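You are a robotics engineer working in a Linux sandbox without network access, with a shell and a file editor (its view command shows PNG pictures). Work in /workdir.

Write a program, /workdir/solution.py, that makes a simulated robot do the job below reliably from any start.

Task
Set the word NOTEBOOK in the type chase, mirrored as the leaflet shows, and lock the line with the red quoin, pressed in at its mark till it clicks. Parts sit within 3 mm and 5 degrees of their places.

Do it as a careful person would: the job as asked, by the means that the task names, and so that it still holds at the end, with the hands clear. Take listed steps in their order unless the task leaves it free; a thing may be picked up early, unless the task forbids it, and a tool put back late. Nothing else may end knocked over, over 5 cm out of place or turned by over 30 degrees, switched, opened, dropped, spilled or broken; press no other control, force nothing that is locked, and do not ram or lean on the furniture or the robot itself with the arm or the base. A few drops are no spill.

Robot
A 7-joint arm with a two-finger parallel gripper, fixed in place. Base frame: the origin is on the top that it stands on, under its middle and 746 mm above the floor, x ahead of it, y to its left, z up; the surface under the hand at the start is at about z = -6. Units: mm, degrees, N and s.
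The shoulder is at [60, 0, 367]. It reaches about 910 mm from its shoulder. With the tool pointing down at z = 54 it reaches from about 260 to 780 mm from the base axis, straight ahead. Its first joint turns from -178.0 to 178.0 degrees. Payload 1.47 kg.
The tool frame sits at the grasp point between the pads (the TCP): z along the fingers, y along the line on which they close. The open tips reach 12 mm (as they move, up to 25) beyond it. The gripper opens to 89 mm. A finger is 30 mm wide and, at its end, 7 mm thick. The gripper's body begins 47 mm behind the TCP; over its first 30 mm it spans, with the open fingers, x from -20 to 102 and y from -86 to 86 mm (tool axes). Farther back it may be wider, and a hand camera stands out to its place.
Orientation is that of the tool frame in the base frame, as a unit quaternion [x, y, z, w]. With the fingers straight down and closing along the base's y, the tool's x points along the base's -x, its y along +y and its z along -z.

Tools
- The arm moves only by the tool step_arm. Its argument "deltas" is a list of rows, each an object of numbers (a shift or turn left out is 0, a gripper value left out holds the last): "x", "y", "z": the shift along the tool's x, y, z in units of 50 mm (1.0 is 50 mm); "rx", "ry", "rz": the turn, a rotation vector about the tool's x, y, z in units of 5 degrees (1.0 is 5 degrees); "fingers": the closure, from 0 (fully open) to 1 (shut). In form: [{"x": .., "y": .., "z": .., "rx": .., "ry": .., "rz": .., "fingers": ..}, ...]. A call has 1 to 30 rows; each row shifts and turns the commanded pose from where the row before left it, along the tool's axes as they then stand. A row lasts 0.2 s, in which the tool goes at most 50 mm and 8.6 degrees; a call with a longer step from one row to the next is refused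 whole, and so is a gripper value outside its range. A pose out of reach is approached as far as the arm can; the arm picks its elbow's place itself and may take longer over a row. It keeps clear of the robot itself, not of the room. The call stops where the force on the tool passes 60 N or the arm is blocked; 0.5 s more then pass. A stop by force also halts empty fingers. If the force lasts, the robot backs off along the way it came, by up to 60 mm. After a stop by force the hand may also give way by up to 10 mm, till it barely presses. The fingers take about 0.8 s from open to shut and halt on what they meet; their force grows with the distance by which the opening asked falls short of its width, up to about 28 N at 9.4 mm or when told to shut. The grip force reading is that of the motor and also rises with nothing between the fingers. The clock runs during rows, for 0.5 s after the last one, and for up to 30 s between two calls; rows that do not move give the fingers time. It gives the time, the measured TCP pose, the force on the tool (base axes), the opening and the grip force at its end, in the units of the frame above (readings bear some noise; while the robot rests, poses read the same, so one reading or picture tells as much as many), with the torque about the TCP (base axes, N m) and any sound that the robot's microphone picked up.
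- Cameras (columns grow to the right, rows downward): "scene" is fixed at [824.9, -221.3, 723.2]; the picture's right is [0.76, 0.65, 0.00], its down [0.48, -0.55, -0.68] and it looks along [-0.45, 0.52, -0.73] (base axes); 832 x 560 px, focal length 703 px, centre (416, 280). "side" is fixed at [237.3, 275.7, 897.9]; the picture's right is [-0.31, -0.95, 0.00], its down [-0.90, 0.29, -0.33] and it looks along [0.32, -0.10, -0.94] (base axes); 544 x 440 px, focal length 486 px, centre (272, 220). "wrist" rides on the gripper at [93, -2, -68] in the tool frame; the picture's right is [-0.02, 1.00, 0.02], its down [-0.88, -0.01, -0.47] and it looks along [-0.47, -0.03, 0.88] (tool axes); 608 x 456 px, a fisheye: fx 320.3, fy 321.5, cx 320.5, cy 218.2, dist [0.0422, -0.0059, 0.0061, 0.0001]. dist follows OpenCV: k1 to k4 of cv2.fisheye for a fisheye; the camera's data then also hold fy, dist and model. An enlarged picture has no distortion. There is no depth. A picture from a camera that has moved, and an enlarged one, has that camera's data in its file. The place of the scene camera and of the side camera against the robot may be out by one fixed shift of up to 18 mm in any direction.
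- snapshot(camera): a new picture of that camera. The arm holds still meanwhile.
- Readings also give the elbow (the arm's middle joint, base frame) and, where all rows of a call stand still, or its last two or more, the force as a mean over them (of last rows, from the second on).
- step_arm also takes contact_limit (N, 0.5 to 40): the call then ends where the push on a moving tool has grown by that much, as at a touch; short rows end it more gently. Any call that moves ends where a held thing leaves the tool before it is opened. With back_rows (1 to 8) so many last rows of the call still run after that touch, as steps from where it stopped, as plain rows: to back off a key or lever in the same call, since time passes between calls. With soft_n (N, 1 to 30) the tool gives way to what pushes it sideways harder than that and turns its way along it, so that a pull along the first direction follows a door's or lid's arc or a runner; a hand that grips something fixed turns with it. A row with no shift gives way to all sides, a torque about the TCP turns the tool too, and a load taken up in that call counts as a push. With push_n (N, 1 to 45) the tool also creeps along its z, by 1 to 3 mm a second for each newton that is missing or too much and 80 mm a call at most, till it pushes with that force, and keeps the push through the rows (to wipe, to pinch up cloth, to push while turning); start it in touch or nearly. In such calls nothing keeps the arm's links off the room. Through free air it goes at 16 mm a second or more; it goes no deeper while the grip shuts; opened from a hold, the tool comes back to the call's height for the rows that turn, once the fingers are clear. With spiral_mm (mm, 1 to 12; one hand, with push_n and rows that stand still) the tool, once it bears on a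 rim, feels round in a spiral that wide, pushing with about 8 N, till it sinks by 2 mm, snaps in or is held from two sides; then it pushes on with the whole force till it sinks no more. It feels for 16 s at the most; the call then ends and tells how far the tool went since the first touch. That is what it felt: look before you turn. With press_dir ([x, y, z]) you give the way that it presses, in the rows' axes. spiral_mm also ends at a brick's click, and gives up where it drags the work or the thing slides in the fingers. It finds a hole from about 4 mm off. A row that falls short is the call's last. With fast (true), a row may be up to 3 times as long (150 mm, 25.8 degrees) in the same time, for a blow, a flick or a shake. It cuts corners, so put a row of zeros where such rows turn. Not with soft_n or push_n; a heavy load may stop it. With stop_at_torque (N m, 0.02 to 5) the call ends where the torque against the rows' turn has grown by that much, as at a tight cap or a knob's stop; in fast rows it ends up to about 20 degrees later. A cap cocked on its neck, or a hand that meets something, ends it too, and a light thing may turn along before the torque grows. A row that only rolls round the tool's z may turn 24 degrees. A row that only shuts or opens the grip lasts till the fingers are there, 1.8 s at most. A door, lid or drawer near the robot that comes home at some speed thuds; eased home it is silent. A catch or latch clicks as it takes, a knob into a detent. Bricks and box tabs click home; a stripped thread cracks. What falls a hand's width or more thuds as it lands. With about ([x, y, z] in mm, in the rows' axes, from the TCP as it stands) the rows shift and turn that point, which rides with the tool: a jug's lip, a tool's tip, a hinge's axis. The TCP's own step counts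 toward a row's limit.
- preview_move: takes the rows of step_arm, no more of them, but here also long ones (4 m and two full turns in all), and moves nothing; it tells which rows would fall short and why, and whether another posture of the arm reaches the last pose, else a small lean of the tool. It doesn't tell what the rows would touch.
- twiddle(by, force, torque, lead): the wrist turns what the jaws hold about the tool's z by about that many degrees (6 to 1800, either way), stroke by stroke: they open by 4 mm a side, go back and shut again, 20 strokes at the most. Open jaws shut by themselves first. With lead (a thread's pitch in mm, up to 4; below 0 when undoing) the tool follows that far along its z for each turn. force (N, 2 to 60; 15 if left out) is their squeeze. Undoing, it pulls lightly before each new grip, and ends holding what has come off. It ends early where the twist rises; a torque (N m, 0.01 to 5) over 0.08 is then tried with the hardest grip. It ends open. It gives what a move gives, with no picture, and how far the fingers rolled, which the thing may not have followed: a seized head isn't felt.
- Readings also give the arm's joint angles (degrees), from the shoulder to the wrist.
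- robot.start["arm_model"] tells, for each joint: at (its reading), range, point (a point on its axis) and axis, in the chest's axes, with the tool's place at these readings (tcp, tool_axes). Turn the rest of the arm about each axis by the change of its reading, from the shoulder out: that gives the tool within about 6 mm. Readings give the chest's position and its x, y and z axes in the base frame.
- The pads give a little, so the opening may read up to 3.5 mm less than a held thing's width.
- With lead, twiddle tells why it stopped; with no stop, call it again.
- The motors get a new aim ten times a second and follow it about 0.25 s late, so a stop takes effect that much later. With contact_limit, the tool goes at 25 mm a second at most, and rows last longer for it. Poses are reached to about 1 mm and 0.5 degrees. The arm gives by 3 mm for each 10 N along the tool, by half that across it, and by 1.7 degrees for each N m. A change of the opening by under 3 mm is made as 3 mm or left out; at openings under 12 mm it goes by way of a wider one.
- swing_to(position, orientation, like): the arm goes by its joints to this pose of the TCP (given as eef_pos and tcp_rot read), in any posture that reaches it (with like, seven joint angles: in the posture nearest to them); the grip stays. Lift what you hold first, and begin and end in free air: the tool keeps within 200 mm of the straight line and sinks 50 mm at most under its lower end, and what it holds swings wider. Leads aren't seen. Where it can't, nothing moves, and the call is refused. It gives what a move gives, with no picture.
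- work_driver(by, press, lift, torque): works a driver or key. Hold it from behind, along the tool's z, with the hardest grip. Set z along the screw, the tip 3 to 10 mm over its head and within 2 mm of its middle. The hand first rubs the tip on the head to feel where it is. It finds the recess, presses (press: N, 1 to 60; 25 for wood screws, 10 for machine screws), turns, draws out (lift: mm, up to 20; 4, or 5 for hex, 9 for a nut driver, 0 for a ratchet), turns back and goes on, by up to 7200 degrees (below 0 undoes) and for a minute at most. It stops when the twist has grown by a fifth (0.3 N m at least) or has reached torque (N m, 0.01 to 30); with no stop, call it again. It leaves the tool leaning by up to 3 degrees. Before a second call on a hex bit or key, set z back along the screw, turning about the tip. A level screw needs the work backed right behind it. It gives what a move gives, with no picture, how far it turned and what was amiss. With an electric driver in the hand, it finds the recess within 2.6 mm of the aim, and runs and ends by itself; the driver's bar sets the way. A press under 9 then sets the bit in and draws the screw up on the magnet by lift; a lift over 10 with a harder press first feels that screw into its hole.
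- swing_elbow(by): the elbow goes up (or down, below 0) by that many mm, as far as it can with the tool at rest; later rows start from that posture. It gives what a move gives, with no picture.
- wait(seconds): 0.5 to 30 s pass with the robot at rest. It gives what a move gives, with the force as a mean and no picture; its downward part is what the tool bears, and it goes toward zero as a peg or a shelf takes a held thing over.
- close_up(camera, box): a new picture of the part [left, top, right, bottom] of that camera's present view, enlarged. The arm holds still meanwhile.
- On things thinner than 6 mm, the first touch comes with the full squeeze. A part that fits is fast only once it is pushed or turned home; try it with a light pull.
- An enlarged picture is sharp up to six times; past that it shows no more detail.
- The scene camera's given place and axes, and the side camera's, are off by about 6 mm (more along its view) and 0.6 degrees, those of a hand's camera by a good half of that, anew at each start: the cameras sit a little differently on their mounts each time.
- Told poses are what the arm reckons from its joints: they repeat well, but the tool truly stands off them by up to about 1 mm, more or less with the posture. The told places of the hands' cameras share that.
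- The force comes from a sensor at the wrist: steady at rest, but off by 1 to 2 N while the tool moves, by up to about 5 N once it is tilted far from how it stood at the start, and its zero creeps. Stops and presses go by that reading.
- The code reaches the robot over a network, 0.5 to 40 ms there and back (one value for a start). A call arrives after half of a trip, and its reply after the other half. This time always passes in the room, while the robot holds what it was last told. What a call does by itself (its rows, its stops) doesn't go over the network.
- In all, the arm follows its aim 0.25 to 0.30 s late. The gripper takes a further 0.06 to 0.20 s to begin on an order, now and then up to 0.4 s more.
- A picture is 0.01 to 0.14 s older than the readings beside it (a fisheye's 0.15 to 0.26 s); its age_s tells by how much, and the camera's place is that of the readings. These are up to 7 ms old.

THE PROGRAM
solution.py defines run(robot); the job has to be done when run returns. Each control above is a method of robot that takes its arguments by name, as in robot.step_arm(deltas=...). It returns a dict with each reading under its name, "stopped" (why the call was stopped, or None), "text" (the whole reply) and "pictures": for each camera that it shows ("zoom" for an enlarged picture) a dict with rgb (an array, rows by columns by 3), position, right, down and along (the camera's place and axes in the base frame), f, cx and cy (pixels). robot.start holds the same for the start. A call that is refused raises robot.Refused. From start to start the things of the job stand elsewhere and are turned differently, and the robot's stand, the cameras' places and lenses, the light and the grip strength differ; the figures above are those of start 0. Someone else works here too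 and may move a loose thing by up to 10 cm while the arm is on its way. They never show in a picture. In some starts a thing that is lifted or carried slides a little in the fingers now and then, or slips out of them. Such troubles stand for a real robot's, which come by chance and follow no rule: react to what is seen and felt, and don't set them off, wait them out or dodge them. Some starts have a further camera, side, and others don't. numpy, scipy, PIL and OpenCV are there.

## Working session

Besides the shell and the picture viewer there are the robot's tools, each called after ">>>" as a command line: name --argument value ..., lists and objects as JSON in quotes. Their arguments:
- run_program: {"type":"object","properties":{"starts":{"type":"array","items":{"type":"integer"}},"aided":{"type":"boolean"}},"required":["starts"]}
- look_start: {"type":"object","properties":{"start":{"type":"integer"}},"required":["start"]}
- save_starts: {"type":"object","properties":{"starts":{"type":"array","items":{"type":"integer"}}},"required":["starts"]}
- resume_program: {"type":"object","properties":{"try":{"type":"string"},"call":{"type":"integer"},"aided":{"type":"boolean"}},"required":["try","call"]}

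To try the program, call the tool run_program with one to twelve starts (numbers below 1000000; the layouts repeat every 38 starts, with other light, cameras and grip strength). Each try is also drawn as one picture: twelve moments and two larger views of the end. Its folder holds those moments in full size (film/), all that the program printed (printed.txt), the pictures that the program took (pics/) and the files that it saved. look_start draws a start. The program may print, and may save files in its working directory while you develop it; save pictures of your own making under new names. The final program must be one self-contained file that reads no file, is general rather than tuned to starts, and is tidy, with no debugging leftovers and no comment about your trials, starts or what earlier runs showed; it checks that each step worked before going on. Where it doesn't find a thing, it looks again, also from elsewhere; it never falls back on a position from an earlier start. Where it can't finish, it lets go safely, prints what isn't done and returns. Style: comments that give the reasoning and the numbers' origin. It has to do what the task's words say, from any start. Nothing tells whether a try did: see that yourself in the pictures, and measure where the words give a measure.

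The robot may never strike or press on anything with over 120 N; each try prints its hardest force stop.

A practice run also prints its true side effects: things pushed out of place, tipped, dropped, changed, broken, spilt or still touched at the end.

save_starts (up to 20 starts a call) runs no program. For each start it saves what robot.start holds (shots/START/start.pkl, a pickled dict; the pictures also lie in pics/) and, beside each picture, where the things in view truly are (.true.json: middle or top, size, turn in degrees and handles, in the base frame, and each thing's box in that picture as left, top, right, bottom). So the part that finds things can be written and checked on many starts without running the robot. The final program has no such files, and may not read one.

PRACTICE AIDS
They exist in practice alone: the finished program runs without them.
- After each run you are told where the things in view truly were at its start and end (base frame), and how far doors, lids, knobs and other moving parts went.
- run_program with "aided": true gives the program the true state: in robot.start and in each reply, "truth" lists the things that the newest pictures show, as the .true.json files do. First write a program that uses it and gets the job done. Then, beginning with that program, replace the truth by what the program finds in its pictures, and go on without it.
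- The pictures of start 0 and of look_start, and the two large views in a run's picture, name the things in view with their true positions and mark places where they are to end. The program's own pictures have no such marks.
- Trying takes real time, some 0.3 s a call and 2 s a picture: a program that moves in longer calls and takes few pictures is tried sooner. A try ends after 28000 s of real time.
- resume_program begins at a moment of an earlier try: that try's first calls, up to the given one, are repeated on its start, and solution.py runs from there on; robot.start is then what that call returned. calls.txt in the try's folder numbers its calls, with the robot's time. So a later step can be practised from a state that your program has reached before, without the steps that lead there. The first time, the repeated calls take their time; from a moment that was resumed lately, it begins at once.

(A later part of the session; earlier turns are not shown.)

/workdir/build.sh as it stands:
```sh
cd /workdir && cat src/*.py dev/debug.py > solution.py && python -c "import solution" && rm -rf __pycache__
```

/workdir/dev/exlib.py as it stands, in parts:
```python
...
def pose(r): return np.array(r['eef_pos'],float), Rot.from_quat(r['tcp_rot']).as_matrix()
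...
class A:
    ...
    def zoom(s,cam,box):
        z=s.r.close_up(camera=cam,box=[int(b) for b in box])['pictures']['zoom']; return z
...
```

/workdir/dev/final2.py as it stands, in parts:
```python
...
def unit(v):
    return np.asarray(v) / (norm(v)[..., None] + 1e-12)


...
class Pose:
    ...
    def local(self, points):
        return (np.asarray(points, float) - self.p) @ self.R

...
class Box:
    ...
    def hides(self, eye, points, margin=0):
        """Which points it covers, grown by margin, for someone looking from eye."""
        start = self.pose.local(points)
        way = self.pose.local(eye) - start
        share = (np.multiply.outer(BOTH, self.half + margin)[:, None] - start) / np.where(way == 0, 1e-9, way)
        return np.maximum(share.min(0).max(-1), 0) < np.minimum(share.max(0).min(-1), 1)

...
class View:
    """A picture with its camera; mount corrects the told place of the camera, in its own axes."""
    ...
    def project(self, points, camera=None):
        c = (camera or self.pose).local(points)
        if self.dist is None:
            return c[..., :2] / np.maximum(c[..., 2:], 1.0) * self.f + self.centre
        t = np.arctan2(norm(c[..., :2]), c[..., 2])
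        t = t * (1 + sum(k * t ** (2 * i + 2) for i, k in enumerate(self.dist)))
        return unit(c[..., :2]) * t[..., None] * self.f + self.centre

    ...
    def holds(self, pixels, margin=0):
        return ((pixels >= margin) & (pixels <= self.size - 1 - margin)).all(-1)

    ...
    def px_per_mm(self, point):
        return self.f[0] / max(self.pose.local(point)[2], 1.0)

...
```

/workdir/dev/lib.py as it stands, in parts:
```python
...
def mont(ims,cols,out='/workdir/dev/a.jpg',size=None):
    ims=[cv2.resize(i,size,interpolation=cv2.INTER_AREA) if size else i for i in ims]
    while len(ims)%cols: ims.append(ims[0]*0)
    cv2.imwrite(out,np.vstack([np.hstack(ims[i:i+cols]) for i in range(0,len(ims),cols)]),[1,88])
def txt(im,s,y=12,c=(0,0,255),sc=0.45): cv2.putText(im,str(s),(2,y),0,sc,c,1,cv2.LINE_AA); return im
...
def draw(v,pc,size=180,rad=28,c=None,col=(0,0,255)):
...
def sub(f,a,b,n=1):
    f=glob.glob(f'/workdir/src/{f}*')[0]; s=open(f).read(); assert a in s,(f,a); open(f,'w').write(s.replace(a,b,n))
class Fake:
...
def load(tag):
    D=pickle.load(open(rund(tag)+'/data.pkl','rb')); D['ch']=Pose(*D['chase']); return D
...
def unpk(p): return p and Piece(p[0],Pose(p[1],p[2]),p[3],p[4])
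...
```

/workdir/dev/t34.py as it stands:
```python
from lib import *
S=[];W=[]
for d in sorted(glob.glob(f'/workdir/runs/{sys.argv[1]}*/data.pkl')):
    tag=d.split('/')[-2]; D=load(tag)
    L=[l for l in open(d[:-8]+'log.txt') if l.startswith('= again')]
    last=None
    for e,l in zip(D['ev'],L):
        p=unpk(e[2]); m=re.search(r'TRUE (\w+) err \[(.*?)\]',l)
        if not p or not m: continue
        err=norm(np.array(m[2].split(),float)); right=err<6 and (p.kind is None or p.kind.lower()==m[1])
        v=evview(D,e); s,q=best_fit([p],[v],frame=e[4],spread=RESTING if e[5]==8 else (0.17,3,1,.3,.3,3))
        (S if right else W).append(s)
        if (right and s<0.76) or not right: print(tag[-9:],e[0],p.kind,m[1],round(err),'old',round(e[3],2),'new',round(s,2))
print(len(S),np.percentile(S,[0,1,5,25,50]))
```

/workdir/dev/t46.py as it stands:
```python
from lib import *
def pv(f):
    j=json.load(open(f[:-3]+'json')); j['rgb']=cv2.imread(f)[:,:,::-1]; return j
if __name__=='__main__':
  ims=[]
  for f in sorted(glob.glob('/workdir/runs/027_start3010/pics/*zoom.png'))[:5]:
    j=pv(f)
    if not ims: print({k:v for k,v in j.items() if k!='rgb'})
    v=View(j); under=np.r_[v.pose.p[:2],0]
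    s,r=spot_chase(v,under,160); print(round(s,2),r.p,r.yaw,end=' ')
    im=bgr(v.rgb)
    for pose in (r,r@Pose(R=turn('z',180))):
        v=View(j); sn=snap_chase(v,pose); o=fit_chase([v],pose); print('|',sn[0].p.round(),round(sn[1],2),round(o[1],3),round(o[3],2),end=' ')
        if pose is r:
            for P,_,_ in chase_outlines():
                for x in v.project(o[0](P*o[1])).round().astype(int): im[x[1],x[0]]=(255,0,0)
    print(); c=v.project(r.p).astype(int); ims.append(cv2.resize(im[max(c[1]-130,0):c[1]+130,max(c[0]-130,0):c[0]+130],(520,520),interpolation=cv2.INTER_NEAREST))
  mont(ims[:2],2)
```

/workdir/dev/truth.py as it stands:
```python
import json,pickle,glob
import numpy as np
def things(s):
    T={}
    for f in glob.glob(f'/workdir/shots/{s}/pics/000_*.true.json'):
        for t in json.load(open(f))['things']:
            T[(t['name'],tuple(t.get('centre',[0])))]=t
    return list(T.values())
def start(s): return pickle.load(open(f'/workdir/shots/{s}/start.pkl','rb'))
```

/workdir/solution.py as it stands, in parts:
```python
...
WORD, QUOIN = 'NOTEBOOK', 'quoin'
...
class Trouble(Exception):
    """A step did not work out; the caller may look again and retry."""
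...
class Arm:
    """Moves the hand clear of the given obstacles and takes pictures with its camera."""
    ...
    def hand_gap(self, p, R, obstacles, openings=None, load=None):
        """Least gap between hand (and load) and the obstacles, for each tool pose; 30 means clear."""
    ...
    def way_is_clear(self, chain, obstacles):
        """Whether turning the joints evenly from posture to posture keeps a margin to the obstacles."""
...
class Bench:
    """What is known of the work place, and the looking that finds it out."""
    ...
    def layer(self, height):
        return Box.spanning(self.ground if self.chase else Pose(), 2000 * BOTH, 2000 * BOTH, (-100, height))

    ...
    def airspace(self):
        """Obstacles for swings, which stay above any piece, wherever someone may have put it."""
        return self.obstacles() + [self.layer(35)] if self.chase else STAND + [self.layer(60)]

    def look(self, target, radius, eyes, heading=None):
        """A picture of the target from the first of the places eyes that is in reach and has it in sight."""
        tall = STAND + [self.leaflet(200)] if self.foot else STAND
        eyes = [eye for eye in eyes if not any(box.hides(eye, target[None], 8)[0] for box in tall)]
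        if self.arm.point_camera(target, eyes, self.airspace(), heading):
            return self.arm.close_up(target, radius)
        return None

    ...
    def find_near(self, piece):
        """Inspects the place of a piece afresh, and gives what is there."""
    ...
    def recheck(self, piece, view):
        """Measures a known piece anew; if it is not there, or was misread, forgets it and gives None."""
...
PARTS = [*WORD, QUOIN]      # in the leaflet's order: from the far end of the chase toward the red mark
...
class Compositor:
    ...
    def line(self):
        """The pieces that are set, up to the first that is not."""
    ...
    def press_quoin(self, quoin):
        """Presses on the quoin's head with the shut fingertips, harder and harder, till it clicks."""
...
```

```bash
cd /workdir/dev && python - <<'E'
from lib import sub
sub('80','''        bench = self.bench
        if self.line():
            view = bench.look(''','''        bench, line = self.bench, self.line()
        if line:
            view = bench.look(''')
sub('80','''            for piece in self.line():
                if bench.recheck(piece, view) is None:
                    bench.find_near(piece)
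''','''            for piece in line:
                if bench.recheck(piece, view) is None:
                    bench.find_near(piece)
        if len(self.line()) < len(line):
            raise Trouble(f'{PARTS[len(self.line())]} is no longer in its place')
''')
sub('80','''            if len(self.line()) == len(PARTS):
                self.press_quoin(self.line()[-1])
''','''            self.press_quoin(self.line()[-1])
''')
E
cat > t52.py <<'E'
from lib import *
D=load('038_start5023'); arm=Arm(Fake(start(7)))
b=Bench(arm); b.chase,b.scale=D['ch'],D['scale']; b.pieces=[unpk(p) for p in D['pieces'] if p[0]!=QUOIN]
arm.reading=dict(arm.reading,opening=19.2)
R=Rotation.from_quat([0.498,0.84,-0.109,0.186]).as_matrix()
print('rise',22-arm.hand_gap(np.array([[381.6,219.1,27.6]]),R[None],[b.layer(40)]))
print('low swing allowed',arm.way_is_clear([np.array([42.3,25.7,0.0,136.1,-47.4,33.7,-32.9]),np.array([22.7,32.1,0.4,113.3,-10.3,72.3,-97.9])],b.airspace()))
E
python t52.py; python t34.py 03[138]; cd /workdir && cat src/*.py > solution.py && python -c "import solution" && rm -rf __pycache__ && awk 'length>120' solution.py; cp solution.py dev/final3.py
```

```text
rise [59.86]
low swing allowed False
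start5023 175 O o 69 old 0.02 new 0.03
start5023 440 K o 16 old 0.23 new 0.25
1132 [0.78 0.84 0.87 0.93 0.97]
```

>>> run_program --starts '[5026,5027,5028,5029,5030,5031,5032,5033,5034,5035,5036,5037]'

```text
start 5026: the program ran to its end; ended at 665 s after 499 calls; force stops 0; side effects: none; picture: runs/039_start5026/film.png
truly, at the start (base frame, mm): letter n type middle [631.0, 410.0, 12.0], turned 101.0 degrees; letter o type middle [679.0, 288.0, 22.0], turned 31.0 degrees; letter t type middle [721.0, 131.0, 8.0], turned 93.0 degrees; letter e type middle [217.0, 142.0, 12.0], turned -133.0 degrees; letter b type middle [246.0, 281.0, 22.0], turned -3.0 degrees; letter o type middle [777.0, 191.0, 10.0], turned -38.0 degrees; letter o type middle [623.0, 196.0, 22.0], turned -3.0 degrees; letter k type middle [242.0, 218.0, 22.0], turned -3.0 degrees; locking quoin middle [445.0, 295.0, 8.0], turned 145.0 degrees
truly, at the end (base frame, mm): letter n type middle [529.0, 203.0, 36.0], turned 177.0 degrees; letter o type middle [442.0, 208.0, 36.0], turned 177.0 degrees; letter t type middle [492.0, 205.0, 36.0], turned -3.0 degrees; letter e type middle [477.0, 206.0, 36.0], turned -3.0 degrees; letter b type middle [461.0, 207.0, 36.0], turned -3.0 degrees; letter o type middle [422.0, 209.0, 36.0], turned 177.0 degrees; letter o type middle [510.0, 204.0, 36.0], turned -3.0 degrees; letter k type middle [403.0, 210.0, 36.0], turned -3.0 degrees; locking quoin middle [384.0, 212.0, 42.0], turned 177.0 degrees; letter l type middle [290.0, 215.0, 22.0], turned -3.0 degrees; letter d type middle [293.0, 279.0, 21.0], turned -3.0 degrees; letter a type middle [198.0, 284.0, 21.0], turned -3.0 degrees; leaflet middle [399.0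, 438.0, 126.0], turned -7.0 degrees; letter p type middle [673.0, 193.0, 22.0], turned 9.0 degrees
NOTEBOOK is set and the quoin has clicked home.

start 5027: the program ran to its end; ended at 586 s after 423 calls; force stops 0; side effects: none; picture: runs/039_start5027/film.png
truly, at the start (base frame, mm): letter n type middle [649.0, 321.0, 4.0], turned -48.0 degrees; letter o type middle [698.0, 302.0, 4.0], turned 69.0 degrees; letter t type middle [723.0, 219.0, 14.0], turned -95.0 degrees; letter e type middle [245.0, 231.0, 14.0], turned 3.0 degrees; letter b type middle [253.0, 341.0, 3.0], turned -12.0 degrees; letter o type middle [765.0, 376.0, 4.0], turned 128.0 degrees; letter o type middle [624.0, 218.0, 14.0], turned 130.0 degrees; letter k type middle [251.0, 84.0, 4.0], turned -92.0 degrees; locking quoin middle [428.0, 286.0, 1.0], turned 18.0 degrees; letter a type middle [213.0, 271.0, 14.0], turned -3.0 degrees; letter d type middle [311.0, 265.0, 14.0], turned -4.0 degrees; letter l type middle [306.0, 202.0, 14.0], turned -3.0 degrees; leaflet middle [511.0, 482.0, 128.0], turned -2.0 degrees
truly, at the end (base frame, mm): letter n type middle [542.0, 194.0, 26.0], turned 177.0 degrees; letter o type middle [460.0, 197.0, 26.0], turned 178.0 degrees; letter t type middle [507.0, 195.0, 26.0], turned -3.0 degrees; letter e type middle [492.0, 196.0, 26.0], turned -3.0 degrees; letter b type middle [477.0, 197.0, 26.0], turned -2.0 degrees; letter o type middle [441.0, 198.0, 26.0], turned -2.0 degrees; letter o type middle [524.0, 195.0, 26.0], turned 177.0 degrees; letter k type middle [423.0, 199.0, 26.0], turned -2.0 degrees; locking quoin middle [404.0, 200.0, 33.0], turned 178.0 degrees; letter l type middle [306.0, 202.0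, 14.0], turned -3.0 degrees; letter d type middle [311.0, 265.0, 14.0], turned -4.0 degrees; letter a type middle [213.0, 271.0, 14.0], turned -3.0 degrees; leaflet middle [511.0, 482.0, 128.0], turned -2.0 degrees; letter p type middle [686.0, 185.0, 14.0], turned -10.0 degrees
NOTEBOOK is set and the quoin has clicked home.

start 5028: the program ran to its end; ended at 553 s after 414 calls; force stops 0; side effects: none; picture: runs/039_start5028/film.png
truly, at the start (base frame, mm): letter n type middle [575.0, 274.0, 17.0], turned 77.0 degrees; letter o type middle [630.0, 242.0, 17.0], turned -4.0 degrees; letter t type middle [678.0, 207.0, 17.0], turned -9.0 degrees; letter e type middle [148.0, 213.0, 17.0], turned -4.0 degrees; letter b type middle [201.0, 274.0, 17.0], turned -4.0 degrees; letter o type middle [746.0, 184.0, 7.0], turned 59.0 degrees; letter o type middle [458.0, 26.0, 7.0], turned -166.0 degrees; letter k type middle [196.0, 146.0, 7.0], turned 72.0 degrees; locking quoin middle [459.0, 336.0, 3.0], turned 110.0 degrees; letter p type middle [625.0, 178.0, 16.0], turned -4.0 degrees; letter l type middle [248.0, 205.0, 17.0], turned -12.0 degrees
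truly, at the end (base frame, mm): letter n type middle [481.0, 191.0, 30.0], turned -4.0 degrees; letter o type middle [397.0, 197.0, 30.0], turned -4.0 degrees; letter t type middle [445.0, 193.0, 30.0], turned -4.0 degrees; letter e type middle [430.0, 194.0, 30.0], turned -4.0 degrees; letter b type middle [415.0, 195.0, 30.0], turned -4.0 degrees; letter o type middle [378.0, 198.0, 30.0], turned -4.0 degrees; letter o type middle [462.0, 192.0, 30.0], turned 176.0 degrees; letter k type middle [359.0, 199.0, 30.0], turned -4.0 degrees; locking quoin middle [340.0, 201.0, 36.0], turned 176.0 degrees; letter l type middle [248.0, 205.0, 17.0], turned -12.0 degrees; letter d type middle [249.0, 270.0, 17.0], turned -4.0 degrees; letter a type middle [153.0, 277.0, 17.0], turned -4.0 degrees; leaflet middle [464.0, 476.0, 126.0], turned -7.0 degrees; letter p type middle [625.0, 178.0, 16.0], turned -4.0 degrees
NOTEBOOK is set and the quoin has clicked home.

start 5029: the program ran to its end; ended at 1034 s after 776 calls; force stops 0; side effects: none; picture: runs/039_start5029/film.png
truly, at the start (base frame, mm): letter n type middle [586.0, 156.0, 6.0], turned -81.0 degrees; letter o type middle [607.0, 274.0, 6.0], turned -72.0 degrees; letter t type middle [659.0, 172.0, 6.0], turned 103.0 degrees; letter e type middle [200.0, -52.0, 6.0], turned -31.0 degrees; letter b type middle [194.0, 145.0, 16.0], turned -6.0 degrees; letter o type middle [731.0, 172.0, 6.0], turned -23.0 degrees; letter o type middle [536.0, 18.0, 16.0], turned 62.0 degrees; letter k type middle [185.0, 19.0, 4.0], turned 63.0 degrees; locking quoin middle [430.0, 146.0, 3.0], turned -40.0 degrees; leaflet middle [342.0, 356.0, 125.0], turned -5.0 degrees; letter d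 type middle [242.0, 140.0, 16.0], turned -6.0 degrees; letter a type middle [146.0, 150.0, 16.0], turned -6.0 degrees; letter l type middle [235.0, 76.0, 15.0], turned -6.0 degrees
truly, at the end (base frame, mm): letter n type middle [471.0, 53.0, 29.0], turned 174.0 degrees; letter o type middle [387.0, 62.0, 29.0], turned 174.0 degrees; letter t type middle [435.0, 57.0, 29.0], turned -6.0 degrees; letter e type middle [420.0, 58.0, 29.0], turned -6.0 degrees; letter b type middle [405.0, 60.0, 29.0], turned -6.0 degrees; letter o type middle [368.0, 64.0, 29.0], turned -6.0 degrees; letter o type middle [453.0, 55.0, 29.0], turned -6.0 degrees; letter k type middle [349.0, 66.0, 29.0], turned -6.0 degrees; locking quoin middle [330.0, 68.0, 36.0], turned -6.0 degrees; letter d type middle [242.0, 140.0, 16.0], turned -6.0 degrees; letter l type middle [235.0, 76.0, 15.0], turned -6.0 degrees; letter p type middle [614.0, 36.0, 16.0], turned -6.0 degrees; leaflet middle [342.0, 356.0, 125.0], turned -5.0 degrees; letter a type middle [146.0, 150.0, 16.0], turned -6.0 degrees
Looking again: the fingers did not shut squarely on a block.
Looking again: the fingers did not shut squarely on a block.
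Looking again: K slipped out of the fingers.
Looking again: quoin slipped out of the fingers.
NOTEBOOK is set and the quoin has clicked home.

start 5030: the program ran to its end; ended at 742 s after 571 calls; force stops 0; side effects: none; picture: runs/039_start5030/film.png
truly, at the start (base frame, mm): letter n type middle [396.0, -488.0, 2.0], turned -90.0 degrees; letter o type middle [476.0, -539.0, 5.0], turned -31.0 degrees; letter t type middle [278.0, -665.0, 4.0], turned 117.0 degrees; letter e type middle [283.0, -118.0, 15.0], turned -83.0 degrees; letter b type middle [420.0, -145.0, 2.0], turned -84.0 degrees; letter o type middle [501.0, -664.0, 5.0], turned -110.0 degrees; letter o type middle [309.0, -520.0, 15.0], turned -101.0 degrees; letter k type middle [320.0, -161.0, 15.0], turned -86.0 degrees; locking quoin middle [428.0, -368.0, 2.0], turned -80.0 degrees; letter d type middle [358.0, -206.0, 16.0], turned -83.0 degrees; letter a type middle [347.0, -110.0, 16.0], turned -83.0 degrees; letter l type middle [294.0, -213.0, 15.0], turned -83.0 degrees; leaflet middle [592.0, -366.0, 124.0], turned -80.0 degrees
truly, at the end (base frame, mm): letter n type middle [323.0, -443.0, 26.0], turned -83.0 degrees; letter o type middle [314.0, -366.0, 26.0], turned -83.0 degrees; letter t type middle [319.0, -410.0, 26.0], turned -83.0 degrees; letter e type middle [318.0, -396.0, 26.0], turned -83.0 degrees; letter b type middle [315.0, -382.0, 26.0], turned -83.0 degrees; letter o type middle [312.0, -348.0, 26.0], turned 97.0 degrees; letter o type middle [321.0, -426.0, 26.0], turned -83.0 degrees; letter k type middle [310.0, -331.0, 26.0], turned -83.0 degrees; locking quoin middle [308.0, -314.0, 32.0], turned 97.0 degrees;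 letter l type middle [294.0, -213.0, 15.0], turned -83.0 degrees; letter d type middle [358.0, -206.0, 16.0], turned -83.0 degrees; letter a type middle [347.0, -110.0, 16.0], turned -83.0 degrees; leaflet middle [592.0, -366.0, 124.0], turned -80.0 degrees; letter p type middle [338.0, -593.0, 17.0], turned -83.0 degrees
Looking again: O slipped out of the fingers.
NOTEBOOK is set and the quoin has clicked home.

start 5031: the program ran to its end; ended at 596 s after 452 calls; force stops 0; side effects: none; picture: runs/039_start5031/film.png
truly, at the start (base frame, mm): letter n type middle [641.0, -104.0, 10.0], turned 170.0 degrees; letter o type middle [695.0, -247.0, 20.0], turned -46.0 degrees; letter t type middle [587.0, -303.0, 10.0], turned -172.0 degrees; letter e type middle [338.0, 44.0, 20.0], turned -44.0 degrees; letter b type middle [481.0, 81.0, 6.0], turned -80.0 degrees; letter o type middle [792.0, -254.0, 20.0], turned 21.0 degrees; letter o type middle [544.0, -336.0, 10.0], turned -170.0 degrees; letter k type middle [402.0, 33.0, 20.0], turned -149.0 degrees; locking quoin middle [526.0, -6.0, 6.0], turned 41.0 degrees; letter l type middle [408.0, -22.0, 20.0], turned -44.0 degrees
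truly, at the end (base frame, mm): letter n type middle [577.0, -182.0, 31.0], turned 136.0 degrees; letter o type middle [564.0, -170.0, 31.0], turned -44.0 degrees; letter t type middle [552.0, -159.0, 31.0], turned -44.0 degrees; letter e type middle [542.0, -149.0, 31.0], turned -44.0 degrees; letter b type middle [532.0, -139.0, 31.0], turned -44.0 degrees; letter o type middle [507.0, -115.0, 31.0], turned 136.0 degrees; letter o type middle [520.0, -128.0, 31.0], turned 136.0 degrees; letter k type middle [494.0, -103.0, 31.0], turned -44.0 degrees; locking quoin middle [482.0, -91.0, 37.0], turned 137.0 degrees; letter l type middle [408.0, -22.0, 20.0], turned -44.0 degrees; letter d type middle [452.0, 24.0, 19.0], turned -44.0 degrees; letter a type middle [383.0, 91.0, 20.0], turned -44.0 degrees; leaflet middle [753.0, -5.0, 140.0], turned -41.0 degrees; letter p type middle [683.0, -287.0, 21.0], turned -44.0 degrees
NOTEBOOK is set and the quoin has clicked home.

start 5032: the program ran to its end; ended at 572 s after 437 calls; force stops 0; side effects: none; picture: runs/039_start5032/film.png
truly, at the start (base frame, mm): letter n type middle [539.0, -91.0, 1.0], turned -160.0 degrees; letter o type middle [546.0, -181.0, 11.0], turned 57.0 degrees; letter t type middle [625.0, -277.0, 11.0], turned -36.0 degrees; letter e type middle [181.0, -165.0, 1.0], turned 120.0 degrees; letter b type middle [306.0, 89.0, 1.0], turned -117.0 degrees; letter o type middle [633.0, -124.0, 1.0], turned 10.0 degrees; letter o type middle [478.0, -158.0, 11.0], turned 133.0 degrees; letter k type middle [277.0, 44.0, 11.0], turned -46.0 degrees; locking quoin middle [477.0, -63.0, -2.0], turned 10.0 degrees; letter l type middle [272.0, -35.0, 13.0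], turned -39.0 degrees; letter d type middle [313.0, 15.0, 13.0], turned -39.0 degrees
truly, at the end (base frame, mm): letter n type middle [452.0, -180.0, 22.0], turned 141.0 degrees; letter o type middle [439.0, -169.0, 22.0], turned -39.0 degrees; letter t type middle [427.0, -159.0, 22.0], turned -39.0 degrees; letter e type middle [416.0, -150.0, 22.0], turned -39.0 degrees; letter b type middle [405.0, -141.0, 22.0], turned -39.0 degrees; letter o type middle [379.0, -120.0, 22.0], turned -39.0 degrees; letter o type middle [393.0, -131.0, 22.0], turned 141.0 degrees; letter k type middle [366.0, -109.0, 22.0], turned -39.0 degrees; locking quoin middle [352.0, -98.0, 28.0], turned -39.0 degrees; letter d type middle [313.0, 15.0, 13.0], turned -39.0 degrees; letter l type middle [272.0, -35.0, 13.0], turned -39.0 degrees; leaflet middle [547.0, 120.0, 124.0], turned -40.0 degrees; letter p type middle [567.0, -277.0, 11.0], turned -39.0 degrees; letter a type middle [238.0, 76.0, 12.0], turned -39.0 degrees
NOTEBOOK is set and the quoin has clicked home.

start 5033: the program ran to its end; ended at 676 s after 529 calls; force stops 0; side effects: none; picture: runs/039_start5033/film.png
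truly, at the start (base frame, mm): letter n type middle [634.0, -94.0, 14.0], turned 61.0 degrees; letter o type middle [718.0, -138.0, 4.0], turned 101.0 degrees; letter t type middle [666.0, -369.0, 4.0], turned -161.0 degrees; letter e type middle [319.0, 106.0, 14.0], turned 37.0 degrees; letter b type middle [395.0, 240.0, 4.0], turned 112.0 degrees; letter o type middle [782.0, -187.0, 4.0], turned -137.0 degrees; letter o type middle [442.0, -160.0, 4.0], turned 111.0 degrees; letter k type middle [278.0, 111.0, 14.0], turned 134.0 degrees; locking quoin middle [537.0, 27.0, 0.0], turned 120.0 degrees; leaflet middle [644.0, 142.0, 126.0], turned -44.0 degrees; letter d type middle [390.0, 92.0, 16.0], turned -44.0 degrees; letter l type middle [347.0, 44.0, 14.0], turned -52.0 degrees; letter a type middle [321.0, 159.0, 15.0], turned -44.0 degrees
truly, at the end (base frame, mm): letter n type middle [513.0, -112.0, 24.0], turned 136.0 degrees; letter o type middle [458.0, -59.0, 24.0], turned 136.0 degrees; letter t type middle [490.0, -89.0, 24.0], turned -44.0 degrees; letter e type middle [480.0, -80.0, 24.0], turned -44.0 degrees; letter b type middle [470.0, -71.0, 24.0], turned -44.0 degrees; letter o type middle [446.0, -47.0, 24.0], turned -44.0 degrees; letter o type middle [501.0, -100.0, 24.0], turned 136.0 degrees; letter k type middle [434.0, -36.0, 24.0], turned -44.0 degrees; locking quoin middle [422.0, -24.0, 30.0], turned 137.0 degrees; letter l type middle [347.0, 44.0, 14.0], turned -52.0 degrees; letter d type middle [390.0, 92.0, 16.0], turned -44.0 degrees; letter a type middle [321.0, 159.0, 15.0], turned -44.0 degrees; leaflet middle [644.0, 142.0, 126.0], turned -44.0 degrees; letter p type middle [621.0, -218.0, 15.0], turned -44.0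 degrees
Looking again: the fingers did not shut squarely on T.
Looking again: quoin does not sit in its place.
NOTEBOOK is set and the quoin has clicked home.

start 5034: the program ran to its end; ended at 834 s after 639 calls; force stops 0; side effects: none; picture: runs/039_start5034/film.png
truly, at the start (base frame, mm): letter n type middle [236.0, 274.0, 16.0], turned -179.0 degrees; letter o type middle [687.0, 319.0, 16.0], turned -85.0 degrees; letter t type middle [703.0, 60.0, 6.0], turned 112.0 degrees; letter e type middle [222.0, 236.0, 16.0], turned 5.0 degrees; letter b type middle [646.0, 323.0, 16.0], turned 143.0 degrees; letter o type middle [741.0, 305.0, 16.0], turned -67.0 degrees; letter o type middle [589.0, 235.0, 16.0], turned -19.0 degrees; letter k type middle [309.0, 96.0, 6.0], turned -47.0 degrees; locking quoin middle [507.0, 355.0, 3.0], turned -168.0 degrees; letter d type middle [284.0, 275.0, 15.0], turned 2.0 degrees; leaflet middle [401.0, 482.0, 119.0], turned 4.0 degrees; letter l type middle [282.0, 213.0, 17.0], turned 2.0 degrees; letter a type middle [188.0, 272.0, 16.0], turned 2.0 degrees
truly, at the end (base frame, mm): letter n type middle [522.0, 222.0, 29.0], turned -178.0 degrees; letter o type middle [439.0, 219.0, 29.0], turned 2.0 degrees; letter t type middle [487.0, 221.0, 29.0], turned 2.0 degrees; letter e type middle [472.0, 220.0, 29.0], turned 2.0 degrees; letter b type middle [457.0, 220.0, 29.0], turned 2.0 degrees; letter o type middle [420.0, 218.0, 29.0], turned 2.0 degrees; letter o type middle [504.0, 222.0, 29.0], turned 2.0 degrees; letter k type middle [402.0, 217.0, 29.0], turned 2.0 degrees; locking quoin middle [383.0, 217.0, 35.0], turned -178.0 degrees; letter d type middle [284.0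, 275.0, 15.0], turned 2.0 degrees; leaflet middle [401.0, 482.0, 119.0], turned 4.0 degrees; letter l type middle [282.0, 213.0, 17.0], turned 2.0 degrees; letter p type middle [668.0, 225.0, 16.0], turned 2.0 degrees; letter a type middle [188.0, 272.0, 16.0], turned 2.0 degrees
Looking again: B slipped out of the fingers.
Looking again: O slipped out of the fingers.
Looking again: O slipped out of the fingers.
NOTEBOOK is set and the quoin has clicked home.

start 5035: the program ran to its end; ended at 553 s after 413 calls; force stops 0; side effects: none; picture: runs/039_start5035/film.png
truly, at the start (base frame, mm): letter n type middle [606.0, 204.0, 17.0], turned 48.0 degrees; letter o type middle [573.0, 255.0, 7.0], turned -25.0 degrees; letter t type middle [742.0, 138.0, 17.0], turned 141.0 degrees; letter e type middle [212.0, 146.0, 17.0], turned -133.0 degrees; letter b type middle [239.0, 184.0, 17.0], turned -2.0 degrees; letter o type middle [719.0, 198.0, 17.0], turned 34.0 degrees; letter o type middle [545.0, 101.0, 16.0], turned -19.0 degrees; letter k type middle [259.0, -78.0, 7.0], turned -50.0 degrees; locking quoin middle [419.0, 216.0, 3.0], turned 178.0 degrees; leaflet middle [461.0, 399.0, 138.0], turned -2.0 degrees; letter d type middle [287.0, 183.0, 17.0], turned -2.0 degrees; letter a type middle [191.0, 186.0, 18.0], turned -2.0 degrees; letter l type middle [285.0, 119.0, 17.0], turned -2.0 degrees
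truly, at the end (base frame, mm): letter n type middle [515.0, 113.0, 27.0], turned -2.0 degrees; letter o type middle [439.0, 116.0, 27.0], turned 178.0 degrees; letter t type middle [483.0, 114.0, 27.0], turned -2.0 degrees; letter e type middle [469.0, 115.0, 27.0], turned -2.0 degrees; letter b type middle [455.0, 115.0, 27.0], turned -2.0 degrees; letter o type middle [422.0, 116.0, 27.0], turned -2.0 degrees; letter o type middle [498.0, 114.0, 27.0], turned 178.0 degrees; letter k type middle [405.0, 117.0, 27.0], turned -2.0 degrees; locking quoin middle [388.0, 117.0, 33.0], turned -2.0 degrees; letter d type middle [287.0, 183.0, 17.0], turned -2.0 degrees; letter l type middle [285.0, 119.0, 17.0], turned -2.0 degrees; leaflet middle [461.0, 399.0, 138.0], turned -2.0 degrees; letter a type middle [191.0, 186.0, 18.0], turned -2.0 degrees; letter p type middle [667.0, 106.0, 17.0], turned -2.0 degrees
NOTEBOOK is set and the quoin has clicked home.

start 5036: the program ran to its end; ended at 2523 s after 1914 calls; force stops 0; side effects: none; picture: runs/039_start5036/film.png
truly, at the start (base frame, mm): letter n type middle [516.0, -268.0, 13.0], turned -44.0 degrees; letter o type middle [582.0, -252.0, 1.0], turned 18.0 degrees; letter t type middle [402.0, -431.0, 3.0], turned 42.0 degrees; letter e type middle [164.0, -131.0, 3.0], turned 89.0 degrees; letter b type middle [305.0, 60.0, 3.0], turned -108.0 degrees; letter o type middle [510.0, -486.0, 3.0], turned -7.0 degrees; letter o type middle [431.0, -307.0, 13.0], turned 45.0 degrees; letter k type middle [182.0, -95.0, 1.0], turned -50.0 degrees; locking quoin middle [487.0, -194.0, 0.0], turned 108.0 degrees; letter l type middle [242.0, -66.0, 14.0], turned -47.0 degrees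; letter d type middle [289.0, -22.0, 13.0], turned -47.0 degrees; leaflet middle [517.0, 25.0, 118.0], turned -52.0 degrees; letter a type middle [224.0, 48.0, 14.0], turned -47.0 degrees; letter p type middle [500.0, -347.0, 14.0], turned -47.0 degrees
truly, at the end (base frame, mm): letter n type middle [400.0, -234.0, 24.0], turned -47.0 degrees; letter o type middle [631.0, -149.0, 4.0], turned 31.0 degrees; letter t type middle [378.0, -210.0, 24.0], turned -47.0 degrees; letter e type middle [368.0, -200.0, 24.0], turned -47.0 degrees; letter b type middle [359.0, -190.0, 24.0], turned -47.0 degrees; letter o type middle [348.0, -178.0, 24.0], turned 133.0 degrees; letter o type middle [388.0, -222.0, 24.0], turned -47.0 degrees; letter k type middle [182.0, -95.0, 1.0], turned -50.0 degrees; locking quoin middle [487.0, -194.0, 0.0], turned 108.0 degrees; letter d type middle [289.0, -22.0, 13.0], turned -47.0 degrees; leaflet middle [517.0, 25.0, 118.0], turned -52.0 degrees; letter a type middle [224.0, 48.0, 14.0], turned -47.0 degrees; letter l type middle [242.0, -66.0, 14.0], turned -47.0 degrees; letter p type middle [500.0, -347.0, 14.0], turned -47.0 degrees
Looking again: N slipped out of the fingers.
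Looking again: O slipped out of the fingers.
Looking again: B slipped out of the fingers.
Looking again: B slipped out of the fingers.
Looking again: O slipped out of the fingers.
Looking again: O was not found.
Looking again: O was not found.
Looking again: O was not found.
Looking again: O was not found.
Looking again: O was not found.
Looking again: O was not found.
Looking again: O was not found.
Looking again: O was not found.
Looking again: O was not found.
Looking again: O was not found.
Looking again: O was not found.
Looking again: O was not found.
Looking again: O was not found.
Looking again: O was not found.
Gave up: O was not found. Not done: O, K, quoin, pressing the quoin home.

start 5037: the program ran to its end; ended at 612 s after 446 calls; force stops 0; side effects: none; picture: runs/039_start5037/film.png
truly, at the start (base frame, mm): letter n type middle [506.0, 206.0, -2.0], turned 36.0 degrees; letter o type middle [610.0, 189.0, 12.0], turned 1.0 degrees; letter t type middle [664.0, 148.0, 12.0], turned 91.0 degrees; letter e type middle [194.0, 147.0, 12.0], turned -12.0 degrees; letter b type middle [317.0, 186.0, 2.0], turned -115.0 degrees; letter o type middle [750.0, 191.0, 2.0], turned 59.0 degrees; letter o type middle [492.0, 19.0, 2.0], turned 133.0 degrees; letter k type middle [185.0, 83.0, 12.0], turned 93.0 degrees; locking quoin middle [367.0, 238.0, -2.0], turned -25.0 degrees; letter d type middle [228.0, 183.0, 12.0], turned 1.0 degrees; letter l type middle [229.0, 119.0, 12.0], turned 1.0 degrees; leaflet middle [383.0, 395.0, 127.0], turned 3.0 degrees; letter a type middle [132.0, 182.0, 11.0], turned 1.0 degrees; letter p type middle [611.0, 125.0, 12.0], turned 1.0 degrees
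truly, at the end (base frame, mm): letter n type middle [462.0, 124.0, 23.0], turned 1.0 degrees; letter o type middle [382.0, 123.0, 23.0], turned 1.0 degrees; letter t type middle [428.0, 124.0, 23.0], turned 1.0 degrees; letter e type middle [414.0, 124.0, 23.0], turned 1.0 degrees; letter b type middle [399.0, 124.0, 23.0], turned 1.0 degrees; letter o type middle [364.0, 123.0, 23.0], turned 1.0 degrees; letter o type middle [445.0, 124.0, 23.0], turned -179.0 degrees; letter k type middle [346.0, 123.0, 23.0], turned 1.0 degrees; locking quoin middle [329.0, 123.0, 29.0], turned -179.0 degrees; letter d type middle [228.0, 183.0, 12.0], turned 1.0 degrees; letter l type middle [229.0, 119.0, 12.0], turned 1.0 degrees; leaflet middle [383.0, 395.0, 127.0], turned 3.0 degrees; letter p type middle [611.0, 125.0, 12.0], turned 1.0 degrees; letter a type middle [132.0, 182.0, 11.0], turned 1.0 degrees
NOTEBOOK is set and the quoin has clicked home.
```

```bash
cd /workdir/dev && cat > t53.py <<'E'
from lib import *
from t46 import pv
d='/workdir/runs/039_start5036'
fs=sorted(glob.glob(d+'/pics/*zoom.png'),key=lambda f:int(os.path.basename(f).split('_')[0]))
P=np.array([631,-149,4.]); ims=[]; near=[]
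for f in fs[len(fs)//3:]:
    v=View(pv(f))
    if v.pose.local(P)[2]>50 and v.holds(v.project(P),15):
        im=txt(draw(v,None,200,90,c=P),os.path.basename(f)[:4]); cv2.circle(im,(100,100),22,(0,0,255),1)
        (near if v.px_per_mm(P)>3 else ims).append(im)
print(len(fs),len(ims),len(near))
mont(ims[:8]+near[:4],6)
E
python t53.py; cat ../src/45_survey.py
```

```text
549 67 0
# ------------------------------------------------------------------ views from above

TRAY_HEIGHT, RIM_HEIGHT = 10.5, 4.5     # the trays' boards, and their pockets' rims on top
MAP_HALF, MAP_STEP = (561, 372), 1.5    # round the chase, up to the wall and just short of the table's front edge
LEAST_PATCH = 45.0                      # mm2; a piece's smallest patch has over 100


def map_points(plane):
    x, y = np.meshgrid(*(ticks(half, MAP_STEP) for half in MAP_HALF))
    return plane(np.dstack([x, y, 0 * x]))


def colour_maps(view, plane):
    """Warmth, redness and lightness on a plane, each against the table's, which fills most of any view."""
    rgb, seen = view.flat(plane, *MAP_HALF, MAP_STEP)
    rgb = cv2.GaussianBlur(rgb, (0, 0), 0.7)
    cues = np.array([warmth(rgb), redness(rgb), lightness(rgb)])
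    table = seen & (cues[1] <= np.percentile(cues[1][seen], 40))
    return np.where(seen, cues - np.median(cues[:, table], 1)[:, None, None], np.nan)


def find_trays(views, ground):
    """The trays' boards: large, warm in some view, and table-green in none. They lie square to the chase."""
    warm, red, light = np.swapaxes([colour_maps(view, ground.shifted(TRAY_HEIGHT * UP)) for view in views], 0, 1)
    wood = ((warm > 0.13).any(0) & ~((warm < 0.08) & (red < 0.03) & (light > -0.45)).any(0)).astype(np.uint8)
    filled = cv2.morphologyEx(wood, cv2.MORPH_CLOSE, np.ones((15, 15)))
    solid = cv2.morphologyEx(filled, cv2.MORPH_OPEN, np.ones((55, 55)))
    xs, ys = (ticks(half, MAP_STEP) for half in MAP_HALF)
    trays = []
    for left, top, width, height, _ in cv2.connectedComponentsWithStats(solid)[2][1:]:
        part = wood[top:top + height, left:left + width]
        columns, rows = left + np.flatnonzero(part.mean(0) > 0.6), top + np.flatnonzero(part.mean(1) > 0.6)
        if len(columns) and len(rows):
            trays.append(Box.spanning(ground, xs[columns[[0, -1]]], ys[rows[[0, -1]]], (-5, TRAY_HEIGHT)))
    return trays


def find_leaflet(views, ground):
    """The leaflet's foot (pose, half length): the long straight step from green to white behind the chase."""
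    best = (150 * 0.015 / MAP_STEP, None)       # at least 150 mm of it have to show
    # Brass is redder than the table too, and would lengthen the foot if it stood in line with it.
    maps = [np.float32(np.where(warm > 0.2, np.nan, red)) for warm, red, _ in (colour_maps(v, ground) for v in views)]
    x, y = np.meshgrid(ticks(430, MAP_STEP), np.arange(100, 290, MAP_STEP))
    for yaw in ticks(20, 0.5):
        pixels = ((np.dstack([x, y, 0 * x]) @ turn('z', yaw).T)[..., :2] + MAP_HALF) / MAP_STEP
        red = np.array([sample(layer, pixels) for layer in maps])
        step = np.clip(red[:, 4:] - red[:, :-4], 0, 0.04)
        gain = np.nansum(step, 0) / np.maximum(np.isfinite(step).sum(0), 1) - 0.018
        total = gain.cumsum(1)
        run = total - np.minimum.accumulate(total, 1)
        row, end = np.unravel_index(run.argmax(), run.shape)
        if run[row, end] > best[0]:
            ends = x[0, [total[row, :end].argmin(), end]]
            foot = ground @ Pose(R=turn('z', yaw)) @ Pose([ends.mean(), y[row + 2, 0], 0])
            best = (run[row, end], (foot, np.ptp(ends) / 2))
    return best[1]


class Clues:
    """The brass and red patches of one view that nothing known accounts for yet."""

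    def __init__(self, view, ground, trays, rails):
        self.eye, self.rails = view.pose.p, rails
        maps = colour_maps(view, ground)
        warm, red, _ = np.nan_to_num(maps)
        chosen = warm > 0.2
        # On wood, brass shows as warmer still; the rims' shaded sides do too, but only as thin lines.
        broad = cv2.morphologyEx(warm, cv2.MORPH_OPEN, np.ones((3, 3)))[chosen]
        self.points = map_points(ground)[chosen]
        self.red = (red - 0.35 * warm > 0.21)[chosen]       # brass stays under 0.17, the quoin over 0.25
        self.open, self.height = np.ones(len(broad), bool), np.full(len(broad), 13.0)
        on_table = ~rails.hides(self.eye, self.points, 15)
        for tray in trays:
            over = tray.hides(self.eye, self.points, 3)
            if over.any():
                self.open[over] = broad[over] > np.median(broad[over]) + 0.13
                self.height[over] += 8
                on_table &= ~over
        mask = np.zeros(chosen.shape, np.uint8)
        mask[chosen] = on_table
        patches = cv2.connectedComponents(mask)[1][chosen]
        inside = cv2.erode(np.isfinite(maps[0]).astype(np.uint8), np.ones((5, 5)), borderValue=0)[chosen]
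        # A patch as large as five pieces is something tall, a foil roll say, and one that runs out
        # of the picture may be. Such a thing stands where it is nearest to the eye.
        self.bulky, self.cut_off = [], []
        for label in np.flatnonzero(np.bincount(patches)[1:] * MAP_STEP ** 2 > LEAST_PATCH) + 1:
            these = patches == label
            large = these.sum() * MAP_STEP ** 2 > 3000
            if large or not inside[these].all():
                foot = min(self.points[these], key=lambda point: norm(point - self.eye))
                box = Box(Pose(foot + 25 * unit((foot - self.eye) * [1, 1, 0])), [45, 45, 260])
                (self.bulky if large else self.cut_off).append(box)
                self.open[these] = False

    def explain(self, box, margin):
        self.open &= ~box.hides(self.eye, self.points, margin)

    def any_in(self, box):
        return (box.distance(self.points[self.open]) < 0).sum() * MAP_STEP ** 2 > LEAST_PATCH

    def area_of(self, box):
        return box.hides(self.eye, self.points[self.open], 1).sum() * MAP_STEP ** 2

    def strongest(self):
        """Area (mm2) of the densest patch, its place, and whether it is red."""
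        points = self.points[self.open]
        if not len(points):
            return 0, None, False
        densest = points[cKDTree(points).query_ball_point(points, 14, return_length=True).argmax()]
        near = norm(points - densest) < 17
        middle = points[near].mean(0)
        sight = self.eye - middle
        # What shows of a piece on the chase is some 40 mm over the table.
        spot = middle + sight * 40 / sight[2]
        if self.rails.distance(spot - 25 * UP) > -4:
            spot = middle + sight * self.height[self.open][near].mean() / sight[2]
        return near.sum() * MAP_STEP ** 2, spot, self.red[self.open][near].mean() > 0.4
```

View /workdir/dev/a.jpg

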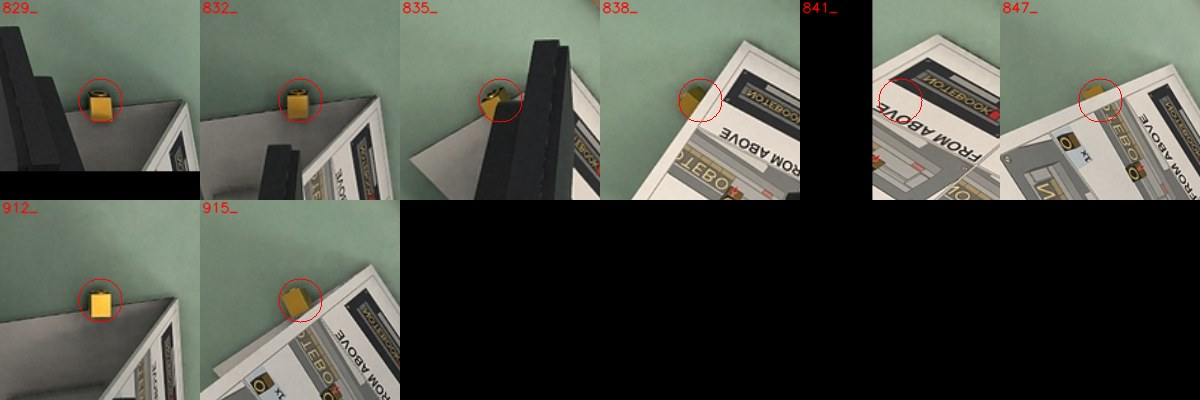

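```bash
cd /workdir/dev && python - <<'E'
from lib import sub
sub('60','''        eyes = [eye for eye in eyes if not any(box.hides(eye, target[None], 8)[0] for box in tall)]
''','''        # The last 30 mm are left out, as a piece may lie right against something tall.
        eyes = [eye for eye in eyes
                if not any(box.hides(eye, target[None] + 30 * unit(eye - target), 8)[0] for box in tall)]
''')
E
cd /workdir && sh build.sh
```

```text
(no output)
```

>>> run_program --starts '[5036,5029,5033]' --aided true

```text
start 5036: the program ran to its end; ended at 756 s after 556 calls; force stops 0; side effects: none; picture: runs/040_start5036/film.png
truly, at the start (base frame, mm): letter n type middle [516.0, -268.0, 13.0], turned -44.0 degrees; letter o type middle [582.0, -252.0, 1.0], turned 18.0 degrees; letter t type middle [402.0, -431.0, 3.0], turned 42.0 degrees; letter e type middle [164.0, -131.0, 3.0], turned 89.0 degrees; letter b type middle [305.0, 60.0, 3.0], turned -108.0 degrees; letter o type middle [510.0, -486.0, 3.0], turned -7.0 degrees; letter o type middle [431.0, -307.0, 13.0], turned 45.0 degrees; letter k type middle [182.0, -95.0, 1.0], turned -50.0 degrees; locking quoin middle [487.0, -194.0, 0.0], turned 108.0 degrees; letter l type middle [242.0, -66.0, 14.0], turned -47.0 degrees; letter d type middle [289.0, -22.0, 13.0], turned -47.0 degrees; leaflet middle [517.0, 25.0, 118.0], turned -52.0 degrees; letter a type middle [224.0, 48.0, 14.0], turned -47.0 degrees; letter p type middle [500.0, -347.0, 14.0], turned -47.0 degrees
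truly, at the end (base frame, mm): letter n type middle [399.0, -235.0, 24.0], turned -47.0 degrees; letter o type middle [348.0, -178.0, 24.0], turned 133.0 degrees; letter t type middle [377.0, -210.0, 24.0], turned -47.0 degrees; letter e type middle [368.0, -201.0, 24.0], turned -47.0 degrees; letter b type middle [359.0, -190.0, 24.0], turned -47.0 degrees; letter o type middle [336.0, -165.0, 24.0], turned -47.0 degrees; letter o type middle [388.0, -222.0, 24.0], turned 133.0 degrees; letter k type middle [324.0, -153.0, 24.0], turned -48.0 degrees; locking quoin middle [313.0, -140.0, 30.0], turned -48.0 degrees; letter l type middle [242.0, -66.0, 14.0], turned -47.0 degrees; letter d type middle [289.0, -22.0, 13.0], turned -47.0 degrees; letter p type middle [500.0, -347.0, 14.0], turned -47.0 degrees; letter a type middle [224.0, 48.0, 14.0], turned -47.0 degrees; leaflet middle [517.0, 25.0, 118.0], turned -52.0 degrees
Looking again: K slipped out of the fingers.
NOTEBOOK is set and the quoin has clicked home.

start 5029: the program ran to its end; ended at 1362 s after 1115 calls; force stops 0; side effects: none; picture: runs/040_start5029/film.png
truly, at the start (base frame, mm): letter n type middle [586.0, 156.0, 6.0], turned -81.0 degrees; letter o type middle [607.0, 274.0, 6.0], turned -72.0 degrees; letter t type middle [659.0, 172.0, 6.0], turned 103.0 degrees; letter e type middle [200.0, -52.0, 6.0], turned -31.0 degrees; letter b type middle [194.0, 145.0, 16.0], turned -6.0 degrees; letter o type middle [731.0, 172.0, 6.0], turned -23.0 degrees; letter o type middle [536.0, 18.0, 16.0], turned 62.0 degrees; letter k type middle [185.0, 19.0, 4.0], turned 63.0 degrees; locking quoin middle [430.0, 146.0, 3.0], turned -40.0 degrees; leaflet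 middle [342.0, 356.0, 125.0], turned -5.0 degrees; letter d type middle [242.0, 140.0, 16.0], turned -6.0 degrees; letter a type middle [146.0, 150.0, 16.0], turned -6.0 degrees; letter l type middle [235.0, 76.0, 15.0], turned -6.0 degrees
truly, at the end (base frame, mm): letter n type middle [471.0, 53.0, 29.0], turned 174.0 degrees; letter o type middle [387.0, 62.0, 29.0], turned -6.0 degrees; letter t type middle [435.0, 57.0, 29.0], turned -6.0 degrees; letter e type middle [420.0, 58.0, 29.0], turned -6.0 degrees; letter b type middle [405.0, 60.0, 29.0], turned -6.0 degrees; letter o type middle [368.0, 64.0, 29.0], turned -6.0 degrees; letter o type middle [453.0, 55.0, 29.0], turned -6.0 degrees; letter k type middle [349.0, 66.0, 29.0], turned -6.0 degrees; locking quoin middle [330.0, 68.0, 36.0], turned -6.0 degrees; letter d type middle [242.0, 140.0, 16.0], turned -6.0 degrees; letter l type middle [235.0, 76.0, 15.0], turned -6.0 degrees; letter p type middle [614.0, 36.0, 16.0], turned -6.0 degrees; leaflet middle [342.0, 356.0, 125.0], turned -5.0 degrees; letter a type middle [146.0, 150.0, 16.0], turned -6.0 degrees
Looking again: N is not where it was.
Looking again: N slipped out of the fingers.
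Looking again: the fingers did not shut squarely on a block.
Looking again: K slipped out of the fingers.
Looking again: K slipped out of the fingers.
Looking again: K slipped out of the fingers.
Looking again: K slipped out of the fingers.
Looking again: a block slipped out of the fingers.
Looking again: quoin slipped out of the fingers.
NOTEBOOK is set and the quoin has clicked home.

start 5033: the program ran to its end; ended at 602 s after 466 calls; force stops 0; side effects: none; picture: runs/040_start5033/film.png
truly, at the start (base frame, mm): letter n type middle [634.0, -94.0, 14.0], turned 61.0 degrees; letter o type middle [718.0, -138.0, 4.0], turned 101.0 degrees; letter t type middle [666.0, -369.0, 4.0], turned -161.0 degrees; letter e type middle [319.0, 106.0, 14.0], turned 37.0 degrees; letter b type middle [395.0, 240.0, 4.0], turned 112.0 degrees; letter o type middle [782.0, -187.0, 4.0], turned -137.0 degrees; letter o type middle [442.0, -160.0, 4.0], turned 111.0 degrees; letter k type middle [278.0, 111.0, 14.0], turned 134.0 degrees; locking quoin middle [537.0, 27.0, 0.0], turned 120.0 degrees; leaflet middle [644.0, 142.0, 126.0], turned -44.0 degrees; letter d type middle [390.0, 92.0, 16.0], turned -44.0 degrees; letter l type middle [347.0, 44.0, 14.0], turned -52.0 degrees; letter a type middle [321.0, 159.0, 15.0], turned -44.0 degrees
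truly, at the end (base frame, mm): letter n type middle [513.0, -112.0, 24.0], turned 136.0 degrees; letter o type middle [458.0, -59.0, 24.0], turned 136.0 degrees; letter t type middle [490.0, -89.0, 24.0], turned -44.0 degrees; letter e type middle [480.0, -80.0, 24.0], turned -44.0 degrees; letter b type middle [470.0, -71.0, 24.0], turned -44.0 degrees; letter o type middle [446.0, -47.0, 24.0], turned -44.0 degrees; letter o type middle [501.0, -100.0, 24.0], turned 136.0 degrees; letter k type middle [434.0, -36.0, 24.0], turned -44.0 degrees; locking quoin middle [422.0, -24.0, 30.0], turned 136.0 degrees; letter d type middle [390.0, 92.0, 16.0], turned -44.0 degrees; letter l type middle [347.0, 44.0, 14.0], turned -52.0 degrees; leaflet middle [644.0, 142.0, 126.0], turned -44.0 degrees; letter p type middle [621.0, -218.0, 15.0], turned -44.0 degrees; letter a type middle [321.0, 159.0, 15.0], turned -44.0 degrees
Looking again: O is not where it was.
NOTEBOOK is set and the quoin has clicked home.
```

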